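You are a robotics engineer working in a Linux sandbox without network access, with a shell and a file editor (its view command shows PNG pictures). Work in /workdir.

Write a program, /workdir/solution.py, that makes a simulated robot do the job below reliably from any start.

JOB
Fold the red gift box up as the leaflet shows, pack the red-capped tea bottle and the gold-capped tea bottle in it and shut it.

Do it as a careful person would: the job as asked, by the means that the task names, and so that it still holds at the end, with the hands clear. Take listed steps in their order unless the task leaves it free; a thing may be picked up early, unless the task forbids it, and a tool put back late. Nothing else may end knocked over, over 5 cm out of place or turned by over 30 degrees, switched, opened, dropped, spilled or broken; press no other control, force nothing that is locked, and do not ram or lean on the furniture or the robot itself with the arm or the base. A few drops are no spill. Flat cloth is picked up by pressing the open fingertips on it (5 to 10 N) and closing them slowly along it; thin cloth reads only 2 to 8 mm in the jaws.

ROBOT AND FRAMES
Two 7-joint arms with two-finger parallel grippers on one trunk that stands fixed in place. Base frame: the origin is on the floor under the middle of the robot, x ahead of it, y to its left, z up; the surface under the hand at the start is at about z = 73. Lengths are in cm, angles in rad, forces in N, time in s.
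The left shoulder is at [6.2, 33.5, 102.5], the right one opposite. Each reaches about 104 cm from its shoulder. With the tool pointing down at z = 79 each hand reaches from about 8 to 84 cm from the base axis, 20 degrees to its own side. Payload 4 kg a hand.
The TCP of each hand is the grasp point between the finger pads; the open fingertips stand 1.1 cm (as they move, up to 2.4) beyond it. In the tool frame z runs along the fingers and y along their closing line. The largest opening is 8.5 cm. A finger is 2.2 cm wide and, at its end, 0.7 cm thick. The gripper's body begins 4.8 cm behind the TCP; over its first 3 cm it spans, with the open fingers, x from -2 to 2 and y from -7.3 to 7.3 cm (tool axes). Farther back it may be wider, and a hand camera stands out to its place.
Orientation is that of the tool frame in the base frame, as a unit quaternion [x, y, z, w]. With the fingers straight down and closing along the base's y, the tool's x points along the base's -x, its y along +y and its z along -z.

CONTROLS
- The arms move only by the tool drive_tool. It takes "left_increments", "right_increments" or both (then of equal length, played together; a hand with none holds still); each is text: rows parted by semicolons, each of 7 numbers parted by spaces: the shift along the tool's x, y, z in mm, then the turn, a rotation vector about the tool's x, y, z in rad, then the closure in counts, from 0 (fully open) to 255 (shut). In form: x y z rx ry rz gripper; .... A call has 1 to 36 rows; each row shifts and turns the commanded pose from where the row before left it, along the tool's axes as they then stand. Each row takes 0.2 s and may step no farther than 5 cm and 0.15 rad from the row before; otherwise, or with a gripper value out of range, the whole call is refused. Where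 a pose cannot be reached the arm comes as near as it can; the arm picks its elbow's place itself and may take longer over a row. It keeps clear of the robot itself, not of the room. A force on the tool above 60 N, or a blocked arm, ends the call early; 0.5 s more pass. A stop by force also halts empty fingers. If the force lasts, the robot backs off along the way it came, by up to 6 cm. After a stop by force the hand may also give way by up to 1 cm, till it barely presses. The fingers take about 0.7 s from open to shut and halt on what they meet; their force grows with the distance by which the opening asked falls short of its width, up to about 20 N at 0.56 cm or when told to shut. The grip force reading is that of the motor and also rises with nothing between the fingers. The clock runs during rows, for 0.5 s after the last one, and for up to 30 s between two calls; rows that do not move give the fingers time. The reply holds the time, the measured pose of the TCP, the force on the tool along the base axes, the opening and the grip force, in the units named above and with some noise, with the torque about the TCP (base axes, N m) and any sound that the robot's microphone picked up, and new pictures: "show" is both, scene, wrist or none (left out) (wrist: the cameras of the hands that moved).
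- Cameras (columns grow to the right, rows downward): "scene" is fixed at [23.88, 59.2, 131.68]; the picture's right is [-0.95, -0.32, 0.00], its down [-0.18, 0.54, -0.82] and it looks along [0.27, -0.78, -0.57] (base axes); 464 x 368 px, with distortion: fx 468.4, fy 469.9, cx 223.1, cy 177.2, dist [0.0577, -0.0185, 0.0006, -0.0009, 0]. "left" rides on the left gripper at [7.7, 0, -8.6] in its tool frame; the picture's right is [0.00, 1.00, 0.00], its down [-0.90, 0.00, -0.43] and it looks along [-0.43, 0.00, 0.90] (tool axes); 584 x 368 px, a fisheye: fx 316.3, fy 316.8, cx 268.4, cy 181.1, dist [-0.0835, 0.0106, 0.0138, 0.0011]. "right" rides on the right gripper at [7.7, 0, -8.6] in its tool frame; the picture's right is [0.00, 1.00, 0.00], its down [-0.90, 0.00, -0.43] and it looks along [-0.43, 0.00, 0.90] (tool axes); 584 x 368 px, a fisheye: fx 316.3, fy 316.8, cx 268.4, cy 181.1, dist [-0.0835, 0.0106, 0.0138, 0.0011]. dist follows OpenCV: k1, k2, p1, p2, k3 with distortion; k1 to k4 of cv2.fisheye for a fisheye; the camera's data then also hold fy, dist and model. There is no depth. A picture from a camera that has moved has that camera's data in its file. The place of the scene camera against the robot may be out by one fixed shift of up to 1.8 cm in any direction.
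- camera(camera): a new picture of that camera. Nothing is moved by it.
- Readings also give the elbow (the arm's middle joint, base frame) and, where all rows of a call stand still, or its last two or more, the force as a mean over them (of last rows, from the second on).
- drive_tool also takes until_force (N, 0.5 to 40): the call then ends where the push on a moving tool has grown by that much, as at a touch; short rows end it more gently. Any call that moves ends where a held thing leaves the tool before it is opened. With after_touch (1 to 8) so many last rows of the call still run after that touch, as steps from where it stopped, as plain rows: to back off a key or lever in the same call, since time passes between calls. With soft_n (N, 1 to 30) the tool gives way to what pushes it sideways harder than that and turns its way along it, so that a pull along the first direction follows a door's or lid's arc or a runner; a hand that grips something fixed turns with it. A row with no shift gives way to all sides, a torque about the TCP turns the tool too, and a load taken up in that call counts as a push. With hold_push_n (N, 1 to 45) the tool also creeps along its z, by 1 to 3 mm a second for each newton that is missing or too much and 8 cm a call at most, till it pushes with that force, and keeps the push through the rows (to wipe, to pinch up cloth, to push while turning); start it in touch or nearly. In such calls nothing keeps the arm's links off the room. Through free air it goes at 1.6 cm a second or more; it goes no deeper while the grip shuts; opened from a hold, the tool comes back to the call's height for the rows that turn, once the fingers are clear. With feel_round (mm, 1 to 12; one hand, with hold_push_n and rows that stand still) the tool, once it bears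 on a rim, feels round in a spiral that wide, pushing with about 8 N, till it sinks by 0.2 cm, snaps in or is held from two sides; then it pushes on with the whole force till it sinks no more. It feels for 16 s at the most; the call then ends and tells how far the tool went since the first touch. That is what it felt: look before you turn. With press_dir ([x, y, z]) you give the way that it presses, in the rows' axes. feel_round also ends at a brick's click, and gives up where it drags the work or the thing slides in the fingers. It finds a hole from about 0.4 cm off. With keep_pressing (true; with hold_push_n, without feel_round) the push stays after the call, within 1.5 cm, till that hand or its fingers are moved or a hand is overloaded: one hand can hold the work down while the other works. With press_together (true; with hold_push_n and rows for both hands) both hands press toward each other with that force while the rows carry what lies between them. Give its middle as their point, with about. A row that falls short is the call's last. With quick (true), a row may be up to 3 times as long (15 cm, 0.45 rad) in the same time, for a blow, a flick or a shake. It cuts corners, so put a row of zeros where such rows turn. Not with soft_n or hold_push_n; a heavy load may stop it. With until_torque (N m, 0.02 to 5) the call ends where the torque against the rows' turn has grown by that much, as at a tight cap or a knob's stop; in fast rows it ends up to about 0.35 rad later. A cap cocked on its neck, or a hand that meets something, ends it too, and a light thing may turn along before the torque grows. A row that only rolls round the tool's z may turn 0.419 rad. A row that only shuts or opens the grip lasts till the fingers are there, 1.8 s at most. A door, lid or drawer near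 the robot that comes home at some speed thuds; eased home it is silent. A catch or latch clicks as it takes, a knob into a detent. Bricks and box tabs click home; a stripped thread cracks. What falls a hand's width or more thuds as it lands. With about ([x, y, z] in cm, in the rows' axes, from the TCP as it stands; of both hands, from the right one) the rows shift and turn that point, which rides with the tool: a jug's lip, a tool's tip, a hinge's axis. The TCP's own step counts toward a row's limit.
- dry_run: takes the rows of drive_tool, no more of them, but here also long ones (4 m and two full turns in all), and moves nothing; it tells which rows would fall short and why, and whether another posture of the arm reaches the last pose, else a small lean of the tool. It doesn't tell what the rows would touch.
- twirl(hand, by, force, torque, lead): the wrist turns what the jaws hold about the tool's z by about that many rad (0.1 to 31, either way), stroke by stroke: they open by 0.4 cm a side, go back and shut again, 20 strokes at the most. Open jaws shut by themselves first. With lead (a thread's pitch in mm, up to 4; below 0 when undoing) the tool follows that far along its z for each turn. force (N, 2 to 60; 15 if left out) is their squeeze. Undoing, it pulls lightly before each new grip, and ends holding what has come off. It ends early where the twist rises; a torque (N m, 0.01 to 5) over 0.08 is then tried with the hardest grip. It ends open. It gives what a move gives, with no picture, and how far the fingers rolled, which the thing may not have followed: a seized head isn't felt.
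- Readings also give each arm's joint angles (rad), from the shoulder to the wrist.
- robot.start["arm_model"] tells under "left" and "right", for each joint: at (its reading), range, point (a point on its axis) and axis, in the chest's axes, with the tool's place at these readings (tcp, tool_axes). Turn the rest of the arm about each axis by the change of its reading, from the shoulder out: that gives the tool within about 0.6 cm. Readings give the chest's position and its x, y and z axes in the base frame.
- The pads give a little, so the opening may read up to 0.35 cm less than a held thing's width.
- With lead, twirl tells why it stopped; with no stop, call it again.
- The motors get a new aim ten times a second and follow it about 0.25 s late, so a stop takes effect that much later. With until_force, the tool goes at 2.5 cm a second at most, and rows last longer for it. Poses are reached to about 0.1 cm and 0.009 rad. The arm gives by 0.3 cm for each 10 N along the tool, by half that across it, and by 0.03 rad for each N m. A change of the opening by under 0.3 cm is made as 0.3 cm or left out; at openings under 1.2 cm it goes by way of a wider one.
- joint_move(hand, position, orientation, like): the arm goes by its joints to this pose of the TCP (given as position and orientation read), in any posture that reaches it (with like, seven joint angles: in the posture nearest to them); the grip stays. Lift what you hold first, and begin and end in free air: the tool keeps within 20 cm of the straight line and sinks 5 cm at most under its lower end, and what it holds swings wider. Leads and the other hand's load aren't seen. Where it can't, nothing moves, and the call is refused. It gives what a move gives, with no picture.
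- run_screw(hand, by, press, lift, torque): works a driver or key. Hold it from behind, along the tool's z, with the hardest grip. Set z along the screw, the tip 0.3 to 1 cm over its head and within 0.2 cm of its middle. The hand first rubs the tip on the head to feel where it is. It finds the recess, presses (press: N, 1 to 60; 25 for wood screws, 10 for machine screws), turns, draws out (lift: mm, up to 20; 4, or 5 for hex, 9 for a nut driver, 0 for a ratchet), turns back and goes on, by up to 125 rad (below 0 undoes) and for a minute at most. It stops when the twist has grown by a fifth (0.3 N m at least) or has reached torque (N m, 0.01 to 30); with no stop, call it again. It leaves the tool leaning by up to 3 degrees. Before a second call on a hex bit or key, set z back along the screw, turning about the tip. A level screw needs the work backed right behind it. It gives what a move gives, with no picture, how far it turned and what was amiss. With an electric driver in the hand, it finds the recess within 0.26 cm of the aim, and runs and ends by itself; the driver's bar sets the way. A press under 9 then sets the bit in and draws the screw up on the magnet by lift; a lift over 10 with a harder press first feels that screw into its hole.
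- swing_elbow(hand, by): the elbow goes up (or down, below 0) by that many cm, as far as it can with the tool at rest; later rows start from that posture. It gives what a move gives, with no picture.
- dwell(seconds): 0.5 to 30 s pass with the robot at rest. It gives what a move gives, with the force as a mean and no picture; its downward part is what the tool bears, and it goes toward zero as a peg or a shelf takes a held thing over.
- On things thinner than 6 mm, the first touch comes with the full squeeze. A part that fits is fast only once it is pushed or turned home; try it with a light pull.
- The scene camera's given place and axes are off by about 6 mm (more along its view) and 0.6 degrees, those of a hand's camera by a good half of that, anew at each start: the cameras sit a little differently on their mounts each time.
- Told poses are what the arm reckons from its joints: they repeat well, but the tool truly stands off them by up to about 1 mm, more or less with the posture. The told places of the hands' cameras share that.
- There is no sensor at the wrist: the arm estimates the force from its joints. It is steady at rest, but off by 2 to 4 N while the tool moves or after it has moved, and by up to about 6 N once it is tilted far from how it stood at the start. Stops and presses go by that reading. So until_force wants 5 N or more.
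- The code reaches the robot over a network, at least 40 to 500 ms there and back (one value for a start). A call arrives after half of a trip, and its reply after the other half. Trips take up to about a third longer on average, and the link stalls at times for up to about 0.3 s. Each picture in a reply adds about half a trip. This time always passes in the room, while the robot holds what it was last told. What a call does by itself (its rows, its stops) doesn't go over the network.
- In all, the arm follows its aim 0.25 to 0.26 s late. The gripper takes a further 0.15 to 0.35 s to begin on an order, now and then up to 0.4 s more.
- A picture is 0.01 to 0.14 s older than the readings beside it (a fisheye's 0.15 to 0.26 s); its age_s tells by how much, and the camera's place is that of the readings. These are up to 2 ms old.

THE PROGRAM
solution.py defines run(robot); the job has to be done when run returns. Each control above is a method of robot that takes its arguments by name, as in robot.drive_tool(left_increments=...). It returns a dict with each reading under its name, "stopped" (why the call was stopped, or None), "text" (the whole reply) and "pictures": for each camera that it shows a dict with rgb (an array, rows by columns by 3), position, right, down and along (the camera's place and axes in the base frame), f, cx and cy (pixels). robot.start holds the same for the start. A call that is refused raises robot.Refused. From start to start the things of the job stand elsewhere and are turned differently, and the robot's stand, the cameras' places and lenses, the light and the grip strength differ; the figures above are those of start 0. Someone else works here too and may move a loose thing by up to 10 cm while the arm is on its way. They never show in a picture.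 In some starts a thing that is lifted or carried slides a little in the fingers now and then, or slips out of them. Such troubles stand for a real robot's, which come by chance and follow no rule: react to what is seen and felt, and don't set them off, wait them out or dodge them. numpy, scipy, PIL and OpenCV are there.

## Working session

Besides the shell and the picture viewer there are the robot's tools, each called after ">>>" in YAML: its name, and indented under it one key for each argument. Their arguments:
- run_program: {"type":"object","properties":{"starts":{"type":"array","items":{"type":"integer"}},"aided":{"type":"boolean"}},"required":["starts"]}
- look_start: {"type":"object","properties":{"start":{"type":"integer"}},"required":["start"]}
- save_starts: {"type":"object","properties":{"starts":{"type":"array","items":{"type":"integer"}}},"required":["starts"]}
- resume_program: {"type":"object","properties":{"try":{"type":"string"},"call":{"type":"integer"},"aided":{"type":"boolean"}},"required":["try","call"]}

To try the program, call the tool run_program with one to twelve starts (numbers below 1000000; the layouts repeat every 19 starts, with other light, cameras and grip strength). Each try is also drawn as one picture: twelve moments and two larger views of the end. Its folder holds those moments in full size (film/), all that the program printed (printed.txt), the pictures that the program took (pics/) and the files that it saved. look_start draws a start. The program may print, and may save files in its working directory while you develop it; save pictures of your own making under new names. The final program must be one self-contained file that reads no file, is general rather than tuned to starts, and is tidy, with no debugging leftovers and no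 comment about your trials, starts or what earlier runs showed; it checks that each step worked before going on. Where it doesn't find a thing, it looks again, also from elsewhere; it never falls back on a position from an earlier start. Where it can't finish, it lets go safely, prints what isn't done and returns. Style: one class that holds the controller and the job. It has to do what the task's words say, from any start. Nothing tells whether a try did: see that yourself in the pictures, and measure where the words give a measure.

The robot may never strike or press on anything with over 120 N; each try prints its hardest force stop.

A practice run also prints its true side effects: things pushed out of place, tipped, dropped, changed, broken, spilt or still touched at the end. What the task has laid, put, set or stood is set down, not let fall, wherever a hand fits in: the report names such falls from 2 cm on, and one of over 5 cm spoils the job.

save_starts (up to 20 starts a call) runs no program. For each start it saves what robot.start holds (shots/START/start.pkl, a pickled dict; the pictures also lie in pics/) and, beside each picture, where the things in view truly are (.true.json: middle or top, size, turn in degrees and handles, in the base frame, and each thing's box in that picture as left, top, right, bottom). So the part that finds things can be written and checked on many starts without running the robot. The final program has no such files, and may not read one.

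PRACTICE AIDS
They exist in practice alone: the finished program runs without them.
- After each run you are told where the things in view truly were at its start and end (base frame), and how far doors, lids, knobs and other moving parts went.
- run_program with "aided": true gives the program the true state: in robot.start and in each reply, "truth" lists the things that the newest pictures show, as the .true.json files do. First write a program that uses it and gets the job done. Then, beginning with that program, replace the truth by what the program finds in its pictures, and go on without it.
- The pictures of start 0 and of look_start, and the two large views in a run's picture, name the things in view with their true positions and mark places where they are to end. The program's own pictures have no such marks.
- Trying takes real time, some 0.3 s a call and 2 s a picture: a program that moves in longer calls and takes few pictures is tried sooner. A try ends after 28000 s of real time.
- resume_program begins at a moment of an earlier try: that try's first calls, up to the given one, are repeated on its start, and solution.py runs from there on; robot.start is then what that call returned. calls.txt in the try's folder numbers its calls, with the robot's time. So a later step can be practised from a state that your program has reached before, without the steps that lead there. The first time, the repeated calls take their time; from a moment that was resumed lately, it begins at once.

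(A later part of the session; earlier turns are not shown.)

```bash
cd /workdir && cat src/b_arm.py src/c_see.py
```

```text
class GiftBoxPacker:
    """Moves the arms, finds the things and does the job. A step that goes wrong raises RuntimeError."""

    def __init__(self, robot):
        self.robot = robot
        self.readings = robot.start
        self.goal = {hand: (*self.pose(hand), closure(robot.start[hand + '_opening'])) for hand in SIDE}
        self.clicks = self.alarms = 0
        self.place = np.array([48., 0., -90.])              # x, y and yaw of the box frame
        self.workplace = None                               # where the box is slid back to when it has strayed
        self.folds = dict.fromkeys(PANELS, 0.)
        self.mounts = {hand: np.zeros(6) for hand in SIDE}  # shift and turn of each camera on its mount
        self.gains = dict.fromkeys(SIDE, 1)                 # factors for each camera's red, green and blue
        self.bottles = {}                                   # x, y, tilt and heading of each
        self.room = None                                    # free room round each cell of the table
        self.near = self.far = None                         # x of the table's edge and of the leaflet's stand

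    # ------------------------------------------------------------------ the arms

    def pose(self, hand):
        turn = Rotation.from_quat(self.readings[hand + '_orientation']).as_matrix()
        return np.array(self.readings[hand + '_position'], float), turn

    def opening(self, hand):
        return self.readings[hand + '_opening']

    def force(self, hand):
        return np.array(self.readings[hand + '_contact_force'], float)

    def to_base(self, points, place=None):
        x, y, yaw = self.place if place is None else place
        return np.asarray(points, float) @ rot(Z, yaw).T + [x, y, TABLE]

    def key(self, tip, turn, opening=0, offset=(0, 0, 0), place=None):
        """The key that puts the middle of the fingertips, or a point that far off it, at a spot in the box frame."""
        turn = rot(Z, (self.place if place is None else place)[2]) @ turn
        return self.to_base(tip, place) - turn @ (offset + overhang(opening) * Z), turn, closure(opening)

    def against(self, point, normal, turn, press=0.):
        """The key that sets the shut fingertips against a face."""
        return self.key(point + normal * (depth(turn, -normal) - press), turn)

    def move(self, hand, *keys, **options):
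        self.drive({hand: keys}, **options)

    def drive(self, paths, step=4., turn=.14, still=0, **options):
        """Lead hands through their keys together, in rows of at most `step` cm and `turn` rad, then `still` rows."""
        rows = {hand: [self.goal[hand]] for hand in paths}
        for i in range(max(map(len, paths.values()))):
            legs = {hand: (rows[hand][-1], keys[min(i, len(keys) - 1)]) for hand, keys in paths.items()}
            count = 1
            for hand, (start, end) in legs.items():
                turns = Rotation.from_matrix([between(hand, start, end, share)[1] for share in np.linspace(0, 1, 9)])
                sweep = 8 * (turns[:-1].inv() * turns[1:]).magnitude().max()
                count = max(count, int(np.ceil(max(np.linalg.norm(end[0] - start[0]) / step, sweep / turn) - 1e-6)))
            for hand, (start, end) in legs.items():
                rows[hand] += [between(hand, start, end, j / count) for j in range(1, count + 1)]
        self.play({hand: keys[1:] + keys[-1:] * still for hand, keys in rows.items()}, **options)

    def play(self, rows, show='none', exact=True, loaded=False, patience=12, **options):
        """Send rows of keys as increments, and go on where a call ends early for a harmless reason."""
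        count = max(map(len, rows.values()))
        increments = {}
        for hand, keys in rows.items():
            lines = []
            for (position, turn, _), key in zip([self.goal[hand], *keys], keys[:MOST_ROWS]):
                row = [*turn.T @ (key[0] - position) * 10, *Rotation.from_matrix(turn.T @ key[1]).as_rotvec()]
                lines.append(' '.join(f'{value:.5f}' for value in row) + f' {key[2]}')
            increments[hand + '_increments'] = '; '.join(lines)
        try:
            self.note(self.robot.drive_tool(show=show if count <= MOST_ROWS else 'none', **increments, **options))
        except self.robot.Refused as refusal:
            raise RuntimeError(f'a move was refused ({refusal})') from refusal
        stop = self.readings['stopped'] or ''
        stopped = re.search(r'row (\d+)', stop)
        short = re.search(r'out of reach.*?row (\d+).*?short by ([\d.]+) cm and ([\d.]+) rad', self.readings['text'])
        done = int((stopped or short)[1]) if stopped or short else min(count, MOST_ROWS)
        self.goal.update({hand: keys[min(done, count) - 1] for hand, keys in rows.items()})
        self.resync(SIDE if stop else rows if short else ())
        if 'as was asked' in stop:
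            return
        if 'left the tool' in stop and not loaded:              # card that springs off a finger counts as that, too
            done -= 1
        elif stop:
            raise RuntimeError(stop)
        elif short and exact and (float(short[2]) > 1 or float(short[3]) > .15):
            raise RuntimeError('a pose was out of reach')
        if done < count and patience:
            rest = {hand: keys[done:] for hand, keys in rows.items()}
            self.drive(rest, show=show, exact=exact, loaded=loaded, patience=patience - 1, **options)

    def note(self, readings):
        self.readings = readings
        self.clicks += ' '.join(re.findall(r'heard:.*', readings['text'])).count('click')

    def resync(self, hands):
        """After a stop, the robot counts increments from where the hands are."""
        self.goal.update({hand: (*self.pose(hand), self.goal[hand][2]) for hand in hands})

    def wait(self, seconds):
        self.note(self.robot.dwell(seconds=seconds))

    def rise(self, keys):
        """Bring hands to keys high over the table, straight up at first."""
        self.drive({hand: [lifted(self.goal[hand], 24), key] for hand, key in keys.items()}, exact=False)

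    def straighten(self, keys):
        """Take up keys in free air with the arms in their usual posture."""
        for hand, (position, turn, grip) in keys.items():
            for shift in (0 * X, 5 * X, 6 * Z, 8 * (X + Z)):
                try:
                    self.note(self.robot.joint_move(hand=hand, position=list(position + shift), like=POSTURE,
                                                    orientation=list(Rotation.from_matrix(turn).as_quat())))
                except self.robot.Refused:
                    continue
                self.goal[hand] = (position + shift, turn, grip)
                self.resync(SIDE if self.readings['stopped'] else ())
                break

    def withdraw(self):
        """Let go of what the fingers hold and take both hands back and up from the work."""
        paths = {}
        for hand, key in self.goal.items():
            if self.opening(hand) > .15:
                key = gripping(key, OPEN if self.opening(hand) < 3 else self.opening(hand) + 2)
            back = (key[0] + 3 * (Z - key[1][:, 2]), *key[1:])
            paths[hand] = [key] * 7 + ([back, raised(back, 14)] if key[0][2] < TABLE + 20 else [])
        try:
            self.drive(paths, step=1.5, exact=False)
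        except RuntimeError as trouble:
            print(f'The hands could not withdraw fully: {trouble}.')

    # ------------------------------------------------------------------ pictures

    def balance(self):
        """Take out each camera's colour cast, going by the card, which is the reddest part of the newest pictures."""
        for hand, picture in self.readings['pictures'].items():
            pixels = cv2.blur(np.asarray(picture['rgb'], np.float32), (5, 5)).reshape(-1, 3) + 1
            paleness = (pixels[:, 1] + 20) / (pixels[:, 0] + 20)
            self.gains[hand] = CARD_COLOUR / np.median(pixels[paleness <= np.percentile(paleness, 6)], axis=0)

    def views(self):
        """The newest pictures, with maps of what their pixels show; `card` is -1 off the card and 0 where unsure."""
        views = []
        for hand, picture in self.readings['pictures'].items():
            view = SimpleNamespace(hand=hand, lens=picture, position=np.array(picture['position'], float),
                                   axes=np.array([picture[axis] for axis in ('right', 'down', 'along')], float))
            image = cv2.GaussianBlur(np.asarray(picture['rgb'], np.float32), (0, 0), .7) + 1
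            red, green, blue = cv2.split(image * self.gains[hand])
            card = (np.maximum(green, blue) < .56 * red) & (red > 35)
            hidden = cv2.dilate((~card & (red < 66)).astype(np.uint8), np.ones((5, 5))) & ~card | self.fingertips(view)
            view.known = 1. - hidden
            view.card, view.redness = view.known * (2. * card - 1), red - 1.35 * green
            view.small = cv2.resize(view.card, None, fx=.5, fy=.5, interpolation=cv2.INTER_AREA)
            middle = self.project(view, CELLS[60:110:2, 50:230:2])
            greener, bluer = (hue - np.median(sample(hue, middle)[sample(view.card, middle) < -.9])
                              for hue in (np.log(green / red), np.log(blue / green)))
            view.colours = {'tea': ramp(greener, .03, .12) * ramp(bluer, -.03, -.14),
                            'gold': ramp(bluer, -.25, -.4) * ramp(np.abs(greener + .08), .24, .16),
                            'table': 1. * (np.abs(greener) < .1) * (np.abs(bluer) < .12)}
            view.colours['other'] = (1 - view.colours['table']) * ~card
            views.append(view)
        return views

    def fingertips(self, view):
        """The mask of a camera's own fingertips, which are not black like the rest of the gripper."""
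        (position, turn), opening = self.pose(view.hand), self.opening(view.hand)
        corners = grid([-1.3, 1.3], opening / 2 + np.array([-.2, 1.5]), overhang(opening) + np.array([-5, .2]))
        return np.any([self.hull(view, position + corners * [1, side, 1] @ turn.T) for side in (-1, 1)], axis=0)

    def hull(self, view, points):
        """The mask that a convex thing with these corners covers."""
        corners = cv2.convexHull(self.project(view, points.reshape(-1, 3)).astype(np.int32))
        return cv2.fillConvexPoly(np.zeros(np.shape(view.lens['rgb'])[:2], np.uint8), corners, 1)

    def project(self, view, points, mounts=None):
        """The pixels at which a fisheye view shows points of the base frame."""
        mount, lens = (mounts or self.mounts)[view.hand], view.lens
        axes = cv2.Rodrigues(mount[3:])[0] @ view.axes
        x, y, z = np.moveaxis((points - view.position) @ axes.T + mount[:3], -1, 0)
        radius = np.hypot(x, y) + 1e-9
        angle = np.minimum(np.arctan2(radius, z), 1.4)
        scale = angle * np.polyval([*lens['dist'][::-1], 1], angle ** 2) / radius
        return np.stack([lens['cx'] + lens['f'] * scale * x, lens['cy'] + lens['fy'] * scale * y], axis=-1)

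    # ------------------------------------------------------------------ finding the box

    def state(self, angles=()):
        """The box's place and hinge angles in one array, with some of the angles replaced."""
        return np.array([*self.place, *{**self.folds, **dict(angles)}.values()], float)

    def model(self, state):
        return self.to_base(outlines(state[3:]), state[:3])

    def match(self, views, state):
        """How many more pixels of card than of other things the box's silhouette covers."""
        points = self.model(state)
        return sum(4 * view.small[silhouette(self.project(view, points) / 2 - .25, view.small.shape)].sum()
                   for view in views)

    def fit_place(self, views, state):
        return climb(lambda state: self.match(views, state), state, [3, 3, 8] + [0] * len(PANELS), 4)

    def fit_hinges(self, views, start, names):
        """Scan the named hinges, then adjust them together with the box's place; hidden ones keep their angles."""
        def score(state):
            return self.match(views, state) - 4 * np.abs(state - start)[3:].sum()

        steps = np.array([1, 1, 3] + [8 * (name in names) for name in PANELS])
        state = self.fit_place(views, start)[1]
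        for move in np.diag(steps)[3:][steps[3:] > 0]:
            state = max((state + count * move for count in range(-11, 12)), key=score)
        return climb(score, state, steps, 3)

    def find_edges(self, view, state, reach):
        """Which model points lie on the silhouette, their outward normals, and the card's edge along these."""
        pixels = self.project(view, self.model(state))
        along = np.vstack([np.roll(loop, -1, axis=0) - np.roll(loop, 1, axis=0) for loop in np.split(pixels, BREAKS)])
        normals = along[:, ::-1] * [1, -1] / (np.linalg.norm(along, axis=1, keepdims=True) + 1e-9)
        mask = silhouette(pixels, view.card.shape).astype(np.uint8)
        outward = sample(mask, pixels - 2 * normals) - sample(mask, pixels + 2 * normals)
        normals *= np.sign(outward)[:, None]
        lines = pixels[:, None] + np.linspace(-reach, reach, 21)[:, None] * normals[:, None]
        card, redness = sample(view.card, lines), sample(view.redness, lines)
        inner, outer = redness[:, :1], redness[:, -1:]
        shifts = 2.1 * reach * (ramp(redness, outer, np.maximum(inner, outer + 1)).mean(axis=1) - .5)
        found = (np.abs(outward) > .9) & (card[:, 0] > .9) & (card[:, -1] < -.9)
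        return found, normals[found], (pixels + shifts[:, None] * normals)[found]

    def refine(self, views, state, calibrate=False):
        """Fit the silhouette to the card's edges and take that state over; can also correct the cameras' mounts."""
        guess = np.concatenate([state, *self.mounts.values()])
        spread = np.concatenate([[2, 2, 5], np.where(np.abs(state[3:]) > 10, 3., 0),
                                 np.tile(np.repeat([.35, .006], 3), 2) * calibrate])
        scales = np.diag(spread)[spread > 0]

        def unpack(change):
            state, *mounts = np.split(guess + change @ scales, [-12, -6])
            return state, dict(zip(SIDE, mounts))

        def errors(change, edges):
            state, mounts = unpack(change)
            points = self.model(state)
            return np.concatenate([change] + [
                ((self.project(view, points[found], mounts) - pixels) * normals).sum(axis=1) / .8
                for view, (found, normals, pixels) in zip(views, edges)])

        change = np.zeros(len(scales))
        for reach in (9, 6, 3.5, 3.5):
            edges = [self.find_edges(view, state, reach) for view in views]
            change = least_squares(errors, change, args=(edges,), loss='soft_l1', max_nfev=6).x
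            state, self.mounts = unpack(change)
        self.place, self.folds = state[:3], dict(zip(PANELS, state[3:]))

    def agreement(self, views):
        """The share of the box's visible silhouette that lies along an edge of the card."""
        points, on_edge, visible = self.model(self.state()), 0, 1
        for view in views:
            pixels = self.project(view, points)
            rim = distance_transform_edt(silhouette(pixels, view.card.shape))
            on_edge += self.find_edges(view, self.state(), 3.5)[0].sum()
            visible += ((sample(rim, pixels) < 1.5) & (sample(view.known, pixels) > .9)).sum()
        return on_edge / visible

    def locate(self, views, expected):
        """Find the box's place and angles, starting both from the angles expected and from those that it had."""
        starts = [self.state(expected), self.state()] if expected else [self.state()]
        self.refine(views, max((self.fit_hinges(views, start, expected) for start in starts), key=SCORE)[1])

    def search(self, views):
        """Find the box anywhere before the robot."""
        starts = grid([36, 52], [-12, 12], range(0, 360, 45)).reshape(-1, 3)
        self.refine(views, max((self.fit_place(views, np.array([*place, *self.folds.values()])) for place in starts),
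                               key=SCORE)[1])

    def check_unmoved(self, views):
        """Break a step off if the box seems moved; each time it does, it takes a larger shift to do so again."""
        score, state = self.fit_place(views, self.state())
        shift = np.linalg.norm(self.model(state) - self.model(self.state()), axis=1).mean()
        if shift > .9 + .4 * self.alarms and score > 1.012 * self.match(views, self.state()):
            self.alarms += 1
            raise RuntimeError('the box has moved')

    # ------------------------------------------------------------------ finding the table and the bottles

    def map_table(self, views):
        """Find the table's near edge, the leaflet's stand, and how much room there is round each cell of the table."""
        pixels = [self.project(view, CELLS) for view in views]
        card = np.array([sample(view.card, seen) for view, seen in zip(views, pixels)])
        bare = np.array([sample(view.colours['table'] * view.known, seen) for view, seen in zip(views, pixels)])
        x, y = CELLS[:, 0, 0], CELLS[0, :, 1]
        share = bare.sum(axis=0) @ (np.abs(y) < 45) / ((card < -.5).sum(axis=0) @ (np.abs(y) < 45) + 50)
        self.near = x[np.argmax(share > .45)]
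        free = cv2.medianBlur((np.maximum(bare, card).max(axis=0) > .5).astype(np.uint8), 5)
        self.far = x[np.argmax((x > self.near + 30) & (free[:, np.abs(y) < 25].mean(axis=1) < .7) | (x == x[-1]))]
        for bottle in self.bottles.values():
            free[np.linalg.norm(CELLS[..., :2] - bottle[:2], axis=-1) < 8] = 1
        self.room = .5 * distance_transform_edt(free)

    def parking_spot(self, name):
        """A free spot for a bottle, to the side of where the box is worked on."""
        wanted = [63, 45 * np.sign(self.bottles[name][1])]
        cost = np.linalg.norm(CELLS[..., :2] - wanted, axis=-1) + 5 * np.maximum(6 - self.room, 0)
        return CELLS.reshape(-1, 3)[cost.argmin(), :2]

    def bottle_scores(self, name, views, poses):
        """How well the colours of cap, tea and body fit a bottle at each of the poses; 0 is not at all."""
        scores = 1.
        for colour, part, unseen in ((name, CAP, 0), ('tea', TEA, 0), ('other', BODY, .8)):
            points, normals = bottle_points(poses, part)
            hits, weights = 2 * unseen, 2
            for view in views:
                pixels, sight = self.project(view, points), view.position - points
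                weight = ramp((sight * normals).sum(axis=-1) / np.linalg.norm(sight, axis=-1), .1, .7)
                weight *= sample(view.known, pixels)
                hits += (weight * sample(view.colours[colour], pixels)).sum(axis=1)
                weights += weight.sum(axis=1)
            scores *= hits / weights
        return scores

    def fit_bottle(self, name, views, centre, reach, lying):
        """The best score and pose of a standing or lying bottle within reach of a centre."""
        for view in views:
            box = silhouette(self.project(view, self.model(self.state())), view.card.shape)
            view.colours['red'] = (view.card > 0) * (1 + .5 * lying * ~box)     # red off the box tells cap from foot
            for other in self.bottles.keys() - {name}:
                view.colours['tea'] *= 1 - self.hull(view, bottle_points(self.bottles[other][None], TEA)[0])
        steps, headings = np.arange(-reach, reach + .1, 1.5 if lying else 1), range(0, 360 if lying else 1, 15)
        poses = grid(centre[0] + steps, centre[1] + steps, [90 * lying], headings).reshape(-1, 4)
        poses = poses[(poses[:, 0] > PLATFORM) & (poses[:, 0] < 90)]
        scores = np.concatenate([self.bottle_scores(name, views, part) for part in np.array_split(poses, 8)])
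        fine = np.linspace(-1.2, 1.2, 17)
        poses = poses[scores.argmax()] + grid(fine, fine, [0], 8 * fine[::2] if lying else [0]).reshape(-1, 4)
        scores = self.bottle_scores(name, views, poses)
        return scores.max(), poses[scores >= .97 * scores.max()].mean(axis=0)

    def find_bottle(self, name, views, centre=(55, 0), reach=55, favour=1.):
        """Note a bottle's pose if it is seen within reach of a centre, and tell so; `favour` weighs a standing one."""
        score, pose = self.fit_bottle(name, views, centre, reach, lying=False)
        if score < .42:
            fallen = self.fit_bottle(name, views, centre, reach, lying=True)
            score, pose = max((favour * score, pose), fallen, key=SCORE)
        if score > .2:
            self.bottles[name] = pose
        return score > .2

    # ------------------------------------------------------------------ looking

    def take(self, keys):
        """Pictures from keys high over the table."""
        self.rise(keys)
        self.straighten(keys)
        self.drive({hand: [key] for hand, key in keys.items()}, still=1, show='wrist', exact=False)
        return self.views()

    def lookouts(self, ahead=6., turn=0, hands=SIDE):
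        target = np.clip(self.to_base([0, ahead, 3]), [25, -35, 0], [70, 35, np.inf])
        eyes = {'left': target + [-8, 24, 40], 'right': target + [2, -24, 40]}
        return {hand: viewpoint(eyes[hand], target, turn * SIDE[hand] - 90) for hand in hands}

    def look(self, expected=(), hands=SIDE):
        """Locate the box; where its outline doesn't fit, search for it and look again, also from another side."""
        loops = np.split(outlines(self.state(expected)[3:]), BREAKS)
        ahead = max([6] + [loop[:, 1].mean() / 2 + 1 for name, loop in zip(PANELS, loops) if name in expected])
        folds = self.folds
        for turn in (0, 0, 120):
            views = self.take(self.lookouts(ahead, turn, hands))
            self.locate(views, expected)
            if self.agreement(views) > .45:
                return views
            self.folds = folds
            self.search(views)
            self.folds = folds
        raise RuntimeError('the box is not found in the shape that it should have')

    def approach(self, paths):
        """Bring hands over the box, and make sure that it is still where it was seen."""
        self.drive(paths, still=1, show='wrist')
        self.check_unmoved(self.views())

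    def watch(self, hand):
        """The same check, by the camera of a hand that waits."""
        self.readings = {**self.readings, 'pictures': self.robot.camera(camera=hand)['pictures']}
        self.check_unmoved(self.views())

    def seek_bottle(self, name):
        """Look for a bottle from one place after another; close to the box, only one camera may see it."""
        for keys in (side_viewpoints(52), self.lookouts(), side_viewpoints(62), side_viewpoints(38),
                     self.lookouts(turn=120)):
            views = self.take(keys)
            if self.find_bottle(name, views) or any(self.find_bottle(name, [view], self.place, 20) for view in views):
                return
        raise RuntimeError(f'the {name}-capped bottle is not found')

    def look_with_bottle(self, name):
        if not self.find_bottle(name, self.look(), self.place, 20):
            self.seek_bottle(name)
            self.look()

    def survey(self):
        """Find the flat blank, correct the cameras by it, and find the bottles and the free room on the table."""
        self.rise({hand: gripping(lifted(key, 33)) for hand, key in self.goal.items()})
        self.straighten(self.lookouts())
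        self.take(self.lookouts())
        self.balance()
        for _ in range(3):
            pairs = [self.take(self.lookouts())]
            self.search(pairs[0])
            pairs += map(self.take, (self.lookouts(), self.lookouts(turn=120), side_viewpoints(52)))
            views = sum(pairs, [])
            self.refine(views, self.fit_place(views, self.state())[1], calibrate=True)
            if min(map(self.agreement, pairs)) > .45:
                break
            self.mounts = {hand: np.zeros(6) for hand in SIDE}
        for name in ('gold', 'red'):
            if not self.find_bottle(name, views):
                self.seek_bottle(name)
        self.map_table(views)
```

```bash
cd /workdir && cat src/d_fold.py
```

```text
    # ------------------------------------------------------------------ creasing the blank

    def hold(self, hand, spot, turn, opening, pull=0):
        """Press the card onto the table, pulling along v against a push; returns the keys that lift the hand off."""
        tip = np.array([*spot, BOARD + depth(turn, -Z, opening)])
        down, pulling = self.key(tip, turn, opening), self.key(tip + pull * Y, turn, opening)
        self.move(hand, raised(down, 12), raised(down, 1.5), still=1)
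        self.move(hand, raised(down, -1), raised(pulling, -1.8), step=.6, still=1)
        return raised(down, 2), raised(down, 14)

    def prise(self, hand, pivot, axis, edge, turn, top):
        """Raise a flat flap by pushing on its free edge with the shut fingers and carrying it along its arc."""
        inward = np.cross(axis, Z)

        def at(angle, push, height=0.):
            return self.key(swing(pivot, axis, angle, [*edge, 0])[0] + inward * (push - 1.1) + Z * height, turn)

        first = np.degrees(.4 / ((pivot - [*edge, 0]) @ inward))
        self.move(hand, at(0, -1.3, 8), at(0, -1.3, 1), still=1)
        self.move(hand, at(0, -1.2, .3), at(0, -1, -.15), at(0, 1, -.12), step=.5, still=2)
        self.move(hand, at(first, 1), step=.3, still=2)         # a small lift first takes the edge off the table
        self.move(hand, at(first, -1), step=1, still=1)
        self.move(hand, at(0, -1, -.15), at(0, 1.3, -.12), step=.5, still=2)
        for angle in np.linspace(first, top, 7):
            self.move(hand, at(angle, 1.3), step=.3)

    def pinch(self, hand, panel):
        self.move(hand, gripping(self.goal[hand]))
        if not .05 < self.opening(hand) < 1:
            raise RuntimeError(f'the {panel} is not between the fingers')

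    def front_hand(self):
        """The hand on the side where the front wall lies, unless that is too near to its shoulder."""
        hand = 'right' if np.cos(np.radians(self.place[2])) > 0 else 'left'
        edge = self.to_base([5 * SIDE[hand], -15, 0])[:2]
        return hand if np.linalg.norm(edge - SHOULDER[hand]) > 28 else OTHER[hand]

    def clearance(self):
        """Room to spare for a finger to stand on the table before the edge of the front wall."""
        return self.to_base([3.5 * SIDE[self.front_hand()], -15.8, 0])[0] - max(self.near - .6, PLATFORM + .5)

    def drag_blank(self):
        """Press lightly on the blank and drag it ahead, away from the edge of the table."""
        hand, down = self.front_hand(), self.key([0, -3, BOARD], aim(0), 7)
        ahead = (down[0] + (1 - self.clearance()) * X, *down[1:])
        self.approach({hand: [raised(down, 16)]})
        self.move(hand, raised(down, 1.5), still=1)
        self.move(hand, raised(down, -.5), raised(down, -.5), raised(ahead, -.5), step=.5, still=2)
        self.move(hand, raised(ahead, 2), raised(ahead, 16))

    def fold_front_wall(self):
        """Prise the wall up and, aside of the other hand, hold it folded over so far that it springs back upright."""
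        hand = self.front_hand()
        side = SIDE[hand]
        holding, clear = rot(Z, 20 * side) @ aim(0, lean(30, 0, -1)), self.key([7.5 * side, -12.35, 6], aim(0))

        def at(angle):
            return self.against(*folded('front wall', [angle], (7.5 * side, -11.95, 0)), aim(0), .2)

        self.approach({OTHER[hand]: [self.key([2.5 * side, 2, 20], holding, OPEN)],
                       hand: [self.key([13 * side, -16, 22], aim(0))]})
        off = self.hold(OTHER[hand], (2.5 * side, 2), holding, OPEN, pull=-.7)
        self.prise(hand, *PANELS['front wall'][1:3], (3.5 * side, -13.35), aim(0), 55)
        self.move(hand, *map(at, np.linspace(85, 136, 7)), step=.7)
        self.wait(6)
        self.move(hand, *map(at, (122, 108, 94, 80)), clear, raised(clear, 8), step=2)
        self.move(hand, self.key([13 * side, -13, 20], aim(0)))
        self.move(OTHER[hand], *off)

    def slide_box(self, hand, target):
        """Pinch the raised front wall and slide the box to a place, clear of the platform and the leaflet's stand."""
        side, start = SIDE[hand], self.place.copy()
        way = np.array([*(target - start)[:2], wrap(target[2] - start[2])])
        heading = min((90, -90), key=lambda heading: max(abs(wrap(yaw + 90 + heading - 35 * side))
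                                                         for yaw in (start[2], target[2])))

        def at(height, opening, place):
            point = folded('front wall', [82], (5 * side, -6.7 - height, MID))[0]
            return self.key(point, aim(heading, lean(8, 0, 1)), opening, place=place)

        places = [start + share * way for share in np.linspace(0, 1, 13)[1:]]
        corners = outlines(self.folds.values())
        for place in places[:-1]:
            ahead = corners @ rot(Z, place[2])[0]
            place[0] = max(min(place[0], self.far - 3 - ahead.max()), PLATFORM - ahead.min())
        self.approach({hand: [at(16, 4, start)]})
        self.move(hand, at(8, 4, start), at(3, 4, start), still=1)
        self.pinch(hand, 'front wall')
        self.move(hand, *[at(3, 0, place) for place in places], step=1.5, turn=.06, still=1)
        self.place = places[-1]
        self.move(hand, at(3, 4, self.place))
        self.move(hand, at(16, 4, self.place))

    def crease_back_wall(self):
        """Hold the back wall down and swing the bottom up by the front wall, which leaves the lid unbent."""
        def at(angle, opening=0, height=3):
            wall = np.interp(angle, [start, 96], [82, 34])
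            tip = folded('front wall', [wall, angle], (5, -6.7 - height, MID))[0]
            return self.key(tip, rot(X, 90 - wall - angle) @ aim(-90, lean(20, -1, 0)), opening)

        start, holding = self.folds['bottom'], aim(0, lean(38, .9, -1))
        self.approach({'right': [at(start, 4, 16)], 'left': [self.key([-12, 12, 22], holding)]})
        self.move('right', at(start, 4, 8), at(start, 4), still=1)
        self.pinch('right', 'front wall')
        off = self.hold('left', (-4, 10.2), holding, 0)
        self.move('right', *map(at, np.linspace(start, 96, 9)[1:]), step=1.2, loaded=True)
        self.wait(5)
        self.pinch('right', 'front wall')
        self.move('right', *map(at, (80, 65, 50)), step=2, still=1, loaded=True)
        self.move('left', off[0], self.key([-24, 10, 18], holding))
        self.move('right', *map(at, (40, 30, 20, 10, 0)), step=2, still=1, loaded=True)
        self.move('right', at(0, 4))
        self.move('right', at(0, 4, 16))

    def fold_back_wall(self):
        """Push the back wall over from behind, first by the edge of the tuck and then by the lid."""
        def edge(angle):
            return self.key(folded('back wall', [angle], (-2, 32.5, 0))[0] + [0, .9, -3], aim(0))

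        def face(angle, radius):
            return self.against(*folded('back wall', [angle], (-2, 6.7 + radius, 0)), aim(0))

        start = self.folds['back wall'] - 10
        self.approach({'left': [self.key([-16, 26, 28], aim(0)), raised(edge(start), 8)],
                       'right': [self.key([18, -1, 18], BESIDE)]})
        off = self.hold('right', (14, 0), BESIDE, 0)
        over = [face(96, 20), face(108, 16), face(120, 14), face(130, 11), face(136, 9)]
        self.move('left', *map(edge, np.linspace(start, 88, 6)), *over, step=1.5)
        self.wait(6)
        self.move('left', *over[3::-1], *map(edge, (88, 75, 62)), raised(edge(60), 7), step=2.5)
        self.drive({'left': [self.key([-22, 18, 28], aim(0))], 'right': [off[0], self.key([22, -1, 18], BESIDE)]})

    def fold_ears(self, hand):
        side = SIDE[hand]
        holding = aim(-90 * side, lean(18, side, 0))
        self.approach({hand: [self.key([20 * side, 0, 22], aim(-60 * side, tilt(.3 * side, 0)))],
                       OTHER[hand]: [self.key([-9 * side, -1, 24], holding, 6)]})
        off = self.hold(OTHER[hand], (-3 * side, -.5), holding, 6)
        for wall, end, wide in (('back', 1, .75), ('front', -1, 0)):    # at the back, the hand keeps wide of the wing
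            def at(angle, gap=0., height=0.):
                point, normal = folded(f'{hand} {wall} ear', [angle, self.folds[wall + ' wall'] + 2],
                                       (14.1 * side, 9 * end, 0))
                heading, u, v = (np.interp(angle, [0, 90, 155], values)
                                 for values in ((0, 80, 90 + 10 * end), (.35, .65, .85), (.22, .05, -.22)))
                turn = aim(-side * heading, tilt(side * (u + wide * (1 - angle / 155)), end * v))
                return self.against(point + height * (Z + wide * side * X), normal, turn, .1 - gap)

            if self.folds[f'{hand} {wall} ear'] < 72:
                self.move(hand, at(0, 5 - 2 * wide, 10), at(0, 4 - 2 * wide), at(0, 2), still=1)
                self.move(hand, *map(at, [*np.linspace(0, 90, 7), *np.linspace(90, 153, 6)[1:]]), step=.8)
                self.wait(6)
                self.move(hand, *map(at, (136, 119, 102, 85)), at(80, 2), at(80, 4, 9), step=2)
        self.move(OTHER[hand], *off)

    def raise_inner_wall(self, hand):
        side = SIDE[hand]
        turn, holding = aim(-90 * side), aim(90 * side, lean(3, side, 0))
        pivot, axis = np.array([16.6 * side, 0, MID]), -side * Y

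        def at(angle):
            leaning = aim(-90 * side, lean(np.interp(angle, [40, 60, 90, 110], [0, 15, 35, 42]), -side, 0))
            return self.against(*swing(pivot, axis, angle, (22.1 * side, 0, 0)), leaning, .2)

        self.approach({hand: [self.key([27 * side, 0, 16], turn)],
                       OTHER[hand]: [self.key([-2 * side, -6, 24], aim(0), 7),
                                     self.key([10 * side, -2, 16], holding, 7)]})
        off = self.hold(OTHER[hand], (11.9 * side, -.7), holding, 7)
        self.prise(hand, pivot, axis, (23.55 * side, 0), turn, 40)
        self.move(hand, *map(at, (60, 75, 90, 100, 112)), step=.7)
        self.wait(5)
        self.move(hand, at(90), at(60), self.key([26 * side, 0, 5], turn), self.key([28 * side, 0, 16], turn), step=2)
        self.move(OTHER[hand], *off, self.key([0, -6, 24], aim(0), 6))

    def raise_outer_wall(self, hand):
        """Crease the inner wall right over, so that it stays square, and prise the outer wall up by its far edge."""
        side, panel = SIDE[hand], hand + ' outer wall'
        turn, holding = aim(-90 * side), aim(-90 * side, lean(18, side, 0))

        def over(angle):
            pivot = np.array([16.6 * side, 0, MID + .35 * angle / 180])
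            return self.against(*swing(pivot, -side * Y, angle, (21.8 * side, -.7, 0)),
                                aim(-90 * side, lean(15, -side, 0)), .2)

        def edge(angle, push):
            return self.key(folded(panel, [angle], (16.85 * side, -.7, 0))[0] + side * (1.1 - push) * X, turn)

        def face(angle):
            return self.key(folded(panel, [angle], (16.2 * side, -.7, 0))[0] + side * .6 * X, turn)

        self.approach({hand: [self.key([28 * side, 0, 16], turn)],
                       OTHER[hand]: [self.key([-9 * side, -2, 24], holding, 6)]})
        off = self.hold(OTHER[hand], (-3.5 * side, 0), holding, 5)
        self.move(hand, self.key([25 * side, 0, 4], turn), over(50), still=1)
        self.move(hand, *map(over, np.linspace(70, 170, 7)), step=.8)
        self.wait(6)
        self.move(hand, *map(over, (150, 125, 100, 85)), self.key([19.5 * side, 0, 3], turn), step=2)
        self.move(hand, edge(0, -1), edge(0, .9), step=.5, still=2)
        self.move(hand, *[edge(angle, 1) for angle in (8, 16, 24, 32, 42)], step=.4, still=1)
        self.move(hand, *map(face, (52, 60, 68, 74)), step=.5)
        self.wait(5)
        self.move(hand, face(60), edge(45, 0), self.key([21 * side, 0, 5], turn), self.key([25 * side, 0, 9], turn),
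                  step=1.5)
        self.drive({OTHER[hand]: off, hand: [self.key([20 * side, -6, 20], aim(0))]})

    # ------------------------------------------------------------------ locking the ends

    def brace_walls(self):
        """Hold the back and front wall upright with the left hand on their ears; returns the keys that take it off."""
        opening, pushing = 6.3, aim(0, tilt(.5, -.25))
        clear = self.key([-18, -2, 20], aim(-90, lean(40, 1, 0)), opening)
        waiting = self.key([6, -14, 16], pushing)

        def at(v, z, roll=10, u=-9.5):
            turn = rot(X, -roll) @ rot(Z, 5) @ aim(-90, lean(78, 1, 0))
            return self.key([u, v, z], turn, opening, (-1.1, -opening / 2, -2))

        def push(angle):
            return self.against(*folded('front wall', [angle], (-6, -12, 0)), pushing, .2)

        self.approach({'left': [clear], 'right': [waiting]})
        self.move('left', at(5, 11, u=-16), at(6, 8, u=-13), at(6, 7.9), still=1)
        self.move('left', at(6, 6.9), at(4.6, 6.6), at(3.25, 6.1), at(3.25, 5.6), step=.3, still=1)
        self.move('right', self.key([0, -14, 14], pushing), push(50), still=1)
        self.move('right', push(70), push(91), step=.5, still=1)
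        self.move('left', at(3.25, 5.1, 0), turn=.04, still=2)
        self.move('right', push(60), waiting)
        self.folds.update({'front wall': 90, 'back wall': 90})
        return raised(self.goal['left'], 4.5), clear

    def roll_wall(self, hand):
        """Take the outer and inner wall between the fingers and shut them round the ears."""
        side = SIDE[hand]

        def outer_finger(u, z, angle, opening, back):
            turn = rot(X, 38 * back) @ aim(0, lean(angle, -side, 0))
            return self.key([side * u, .5, z], turn, opening, (0, side * opening / 2, 0))

        def raising(wall, radius, angle, back):
            u, _, z = folded('right outer wall', [wall], (9.62 + radius, 0, 0))[0]
            return outer_finger(u, z, angle, OPEN, back)

        def rolling(bend, radius, z, back):
            top = np.interp(bend, [135, 180], [0, 75])
            point = folded('right inner wall', [bend - top, top, 90], (17.02 + radius, 0, 0))[0]
            span = np.array([9.72 - point[0], (point[2] - z) / np.cos(np.radians(38 * back))])
            return outer_finger(9.72, z, np.degrees(np.arctan2(span[1], span[0])), np.linalg.norm(span), back)

        way_in = (outer_finger(26, 16, 30, OPEN, 0), outer_finger(26, 7, 45, OPEN, 0),
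                  outer_finger(19, 3.6, 50, OPEN, 0), raising(45, 5.4, 50, 0))
        way_up = raising(60, 5.2, 50, .3), raising(75, 5, 48, .6), raising(89, 4.6, 45, .7)
        self.move(hand, *way_in, still=1)
        self.move(hand, *way_up, step=.7, still=1)
        for stage in ((90, 4.8, 4.6, .8), (105, 4.8, 4.3, .8), (120, 4.6, 4, .9), (135, 4.4, 3.8, 1),
                      (150, 4.2, 3.6, 1), (170, 4, 3.2, 1)):
            if not self.close_in(hand, rolling(*stage)):
                self.move(hand, *(way_in + way_up)[::-1], step=1)
                raise RuntimeError('the inner wall is stuck between the fingers')
        self.astride(hand, 3, 0, step=.5)
        self.astride(hand, 2.2, 0)

    def close_in(self, hand, key):
        """Narrow the grip to a key, easing it when a fingertip sticks on the card; tells whether it got there."""
        before = self.goal[hand]
        for _ in range(4):
            self.move(hand, key, step=.5, turn=.08, still=2, until_force=30)
            if closure(self.opening(hand) - .8) > key[2] or self.opening(hand) < 3:
                return True
            self.move(hand, before, step=.5, turn=.08, still=3)
        return False

    def astride(self, hand, z, opening, v=.5, step=.3, still=3):
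        """Move with one finger on either side of the doubled end wall."""
        self.move(hand, self.key([9.28 * SIDE[hand], v, z], rot(X, 38) @ aim(0), opening), step=step, still=still)

    def latch_wall(self, hand):
        """Pinch the doubled wall, press on its top with the palm till both tabs click in, and press them home."""
        self.clicks = 0
        for opening in (.8, .9, .72, .8):
            self.astride(hand, 2, 1.8)
            self.astride(hand, 1.9, opening)
            for z in (1, .4, .1, -.15, -.35, -.55):
                self.astride(hand, z, opening)
                if self.clicks >= 2 or np.linalg.norm(self.force(hand)) > 50:
                    break
            self.wait(3)
            self.astride(hand, 2, opening, step=1, still=1)
            if self.clicks >= 2:
                self.astride(hand, 2, 1.8)
                self.astride(hand, .3, 1.8)
                self.wait(3)
                break
        opening = 4 if self.clicks else OPEN
        self.astride(hand, 2.8, opening)
        self.astride(hand, 9, opening, v=-4, step=4, still=0)
        self.move(hand, self.key([20 * SIDE[hand], -4, 18], aim(0), opening))

    def lock_right_end(self):
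        off = self.brace_walls()
        self.look(hands=['right'])
        self.roll_wall('right')
        self.move('left', off[0], step=1.5)
        self.latch_wall('right')
        self.move('left', off[1])

    def lock_left_end(self):
        down = self.key([9.3, 0, 7], aim(-90, lean(20, -1, 0)))
        self.approach({'right': [raised(down, 10)]})
        self.move('right', raised(down, 1.5), still=1)
        self.move('right', raised(down, -1), step=.6, still=1)
        self.roll_wall('left')
        self.latch_wall('left')
        self.move('right', raised(down, 2), raised(down, 12))

    # ------------------------------------------------------------------ the lid

    def fold_wing(self, hand):
        """Push a wing of the upright lid round from behind, while the other hand holds the bottom down."""
        side, holding = SIDE[hand], aim(0, lean(20, 0, 1))

        def at(angle, gap=0.):
            lid = self.folds['lid'] + 9 * np.cos(np.radians(angle)) * min(angle / 15, 1)    # the lid gives a little
            u, v = (np.interp(angle, [0, 90, 150], values) for values in ((1.2, 1.2, .8), (.4, -.3, -.9)))
            return self.against(*folded(hand + ' wing', [angle, lid, 90], (12.4 * side, 17.9, 0)),
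                                aim(0, tilt(side * u, v)), -gap)

        beside = self.key([19 * side, 10, 14], aim(0, tilt(1.2 * side, 0)))
        self.approach({hand: [raised(beside, 6)], OTHER[hand]: [self.key([-6 * side, -7, 22], holding, 6)]})
        off = self.hold(OTHER[hand], (-1.5 * side, -.4), holding, 6)
        self.move(hand, beside, at(0, 3), still=1)
        self.move(hand, *map(at, np.linspace(0, 148, 11)), step=.8)
        self.wait(6)
        self.move(hand, *map(at, (130, 110, 90)), at(80, 2), beside, step=2)
        self.move(OTHER[hand], *off)

    def hold_corner(self):
        """The left hand's key on top of the left end wall, clear of the lid."""
        return self.key([-9.6, -4.5, 7], aim(90, lean(27, 1, 0)))

    def fold_tuck(self):
        """Pinch the tuck and take it back and down, which folds it in and also opens the lid wide."""
        def at(lid, tuck, opening=0, radius=2.6):
            tip = folded('tuck', [tuck, lid, 90], (0, 26.45 + radius, MID))[0]
            return self.key(tip, rot(X, lid + tuck) @ aim(-90), opening)

        start, end, rest = np.array([[self.folds['lid'], self.folds['tuck']], [-110, 144], [-62, 85]])
        down = self.hold_corner()
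        self.approach({'right': [at(*start, 5, 11)], 'left': [raised(down, 10)]})
        self.move('left', raised(down, 1.5), still=1)
        self.move('left', raised(down, -1), step=.6, still=1)
        self.move('right', at(*start, 5), still=1)
        self.pinch('right', 'tuck')
        self.move('right', *[at(*angles) for angles in np.linspace(start, end, 10)], step=1.2, loaded=True)
        self.wait(6)
        self.pinch('right', 'tuck')
        self.move('right', *[at(*angles) for angles in np.linspace(end, rest, 5)], step=2, still=1, loaded=True)
        self.move('right', at(*rest, 4))
        self.drive({'right': [at(*rest, 4, 12)], 'left': [raised(down, 10)]})

    def on_lid(self, angle, gap=0.):
        """The right hand's key on the outside of the lid."""
        return self.against(*folded('lid', [angle, 90], (3.5, 24.7, 0)), aim(0, tilt(.25, 0)), -gap)

    def bring_lid_over(self):
        """Hook the lid's edge with the right hand and swing it over the box, which the left hand holds down."""
        def edge(angle, gap=0., back=0.):
            turn = aim(0, tilt(np.interp(angle, [-58, 30], [.5, .25]), np.interp(angle, [-58, -10], [-.2, 0])))
            tip = folded('lid', [angle, 90], (3.5, 26.45, 0))[0] + (.9 + gap) * Y + turn[:, 2] * (2.2 - back)
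            return self.key(tip, turn)

        start, down = min(self.folds['lid'], 0), self.hold_corner()
        self.approach({'right': [edge(start, 2.5, 10)], 'left': [raised(down, 10)]})
        self.drive({'right': [edge(start, 2)], 'left': [raised(down, 1.5)]}, still=1)
        self.move('left', raised(down, -1), step=.6, still=1)
        self.move('right', *map(edge, np.linspace(start, 0, 7)), *map(self.on_lid, (15, 30, 45)), step=1.5, still=1)
        self.move('left', raised(down, 1.5), self.key([-20, -9, 15], aim(90, lean(20, 1, .5))))
        self.move('right', self.on_lid(52), step=.8)
        self.wait(4)
        self.move('right', *map(self.on_lid, (35, 20, 5)), self.on_lid(5, 2), raised(self.on_lid(5, 2), 8), step=2)

    def shut_lid(self):
        """The right hand brings the lid down while the left steers the tuck inside the front wall."""
        def tuck(angle, gap=0.):
            return self.against(*folded('tuck', [angle, 54, 90], (-4.5, 31.4, 0)), guiding, -gap)

        def guide(v, z):
            return self.against(np.array([-4.5, v, z]), unit([0, -1, .2]), guiding)

        start, first, guiding = min(self.folds['lid'], 50), min(self.folds['tuck'], 95) - 5, aim(90, tilt(-.35, -.55))
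        self.approach({'right': [raised(self.on_lid(start, 2), 7)],
                       'left': [self.key([-18, -9, 15], aim(90, lean(20, 1, .5)))]})
        self.move('right', self.on_lid(start, 2), *map(self.on_lid, np.linspace(start, 56, 5)), step=1.5)
        self.move('left', tuck(first, 3.5), step=2, still=1)
        self.move('left', *map(tuck, np.linspace(first, 105, 6)), guide(-4.9, 9.6), step=.6, still=1)
        unloaded = self.force('right')[2]
        for angle, v, z in ((59, -4.7, 9.4), (62, -4.7, 9.1), (65, -4.8, 8.9), (68, -5.2, 8.8), (71, -5.6, 8.8)):
            self.drive({'right': [self.on_lid(angle)], 'left': [guide(v, z)]}, step=.4, still=1)
            if self.force('right')[2] > unloaded + 10:
                self.move('right', self.on_lid(45), step=1)
                self.move('left', guide(-12, 11), step=1.5)
                raise RuntimeError('the tuck stands on the front wall')
        self.move('left', guide(-9, 9.5), guide(-12, 16), self.key([-22, -10, 26], aim(45)))
        self.move('right', *map(self.on_lid, (76, 81, 85)), step=.4, still=2, until_force=18)
        if self.readings['stopped']:
            raise RuntimeError('something keeps the lid from going down')
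        self.move('right', *map(self.on_lid, (88, 90, 92, 94)), step=.4, still=2, until_force=25)
        self.wait(5)
        self.move('right', self.on_lid(90, 2), self.on_lid(90, 14), step=1)
```

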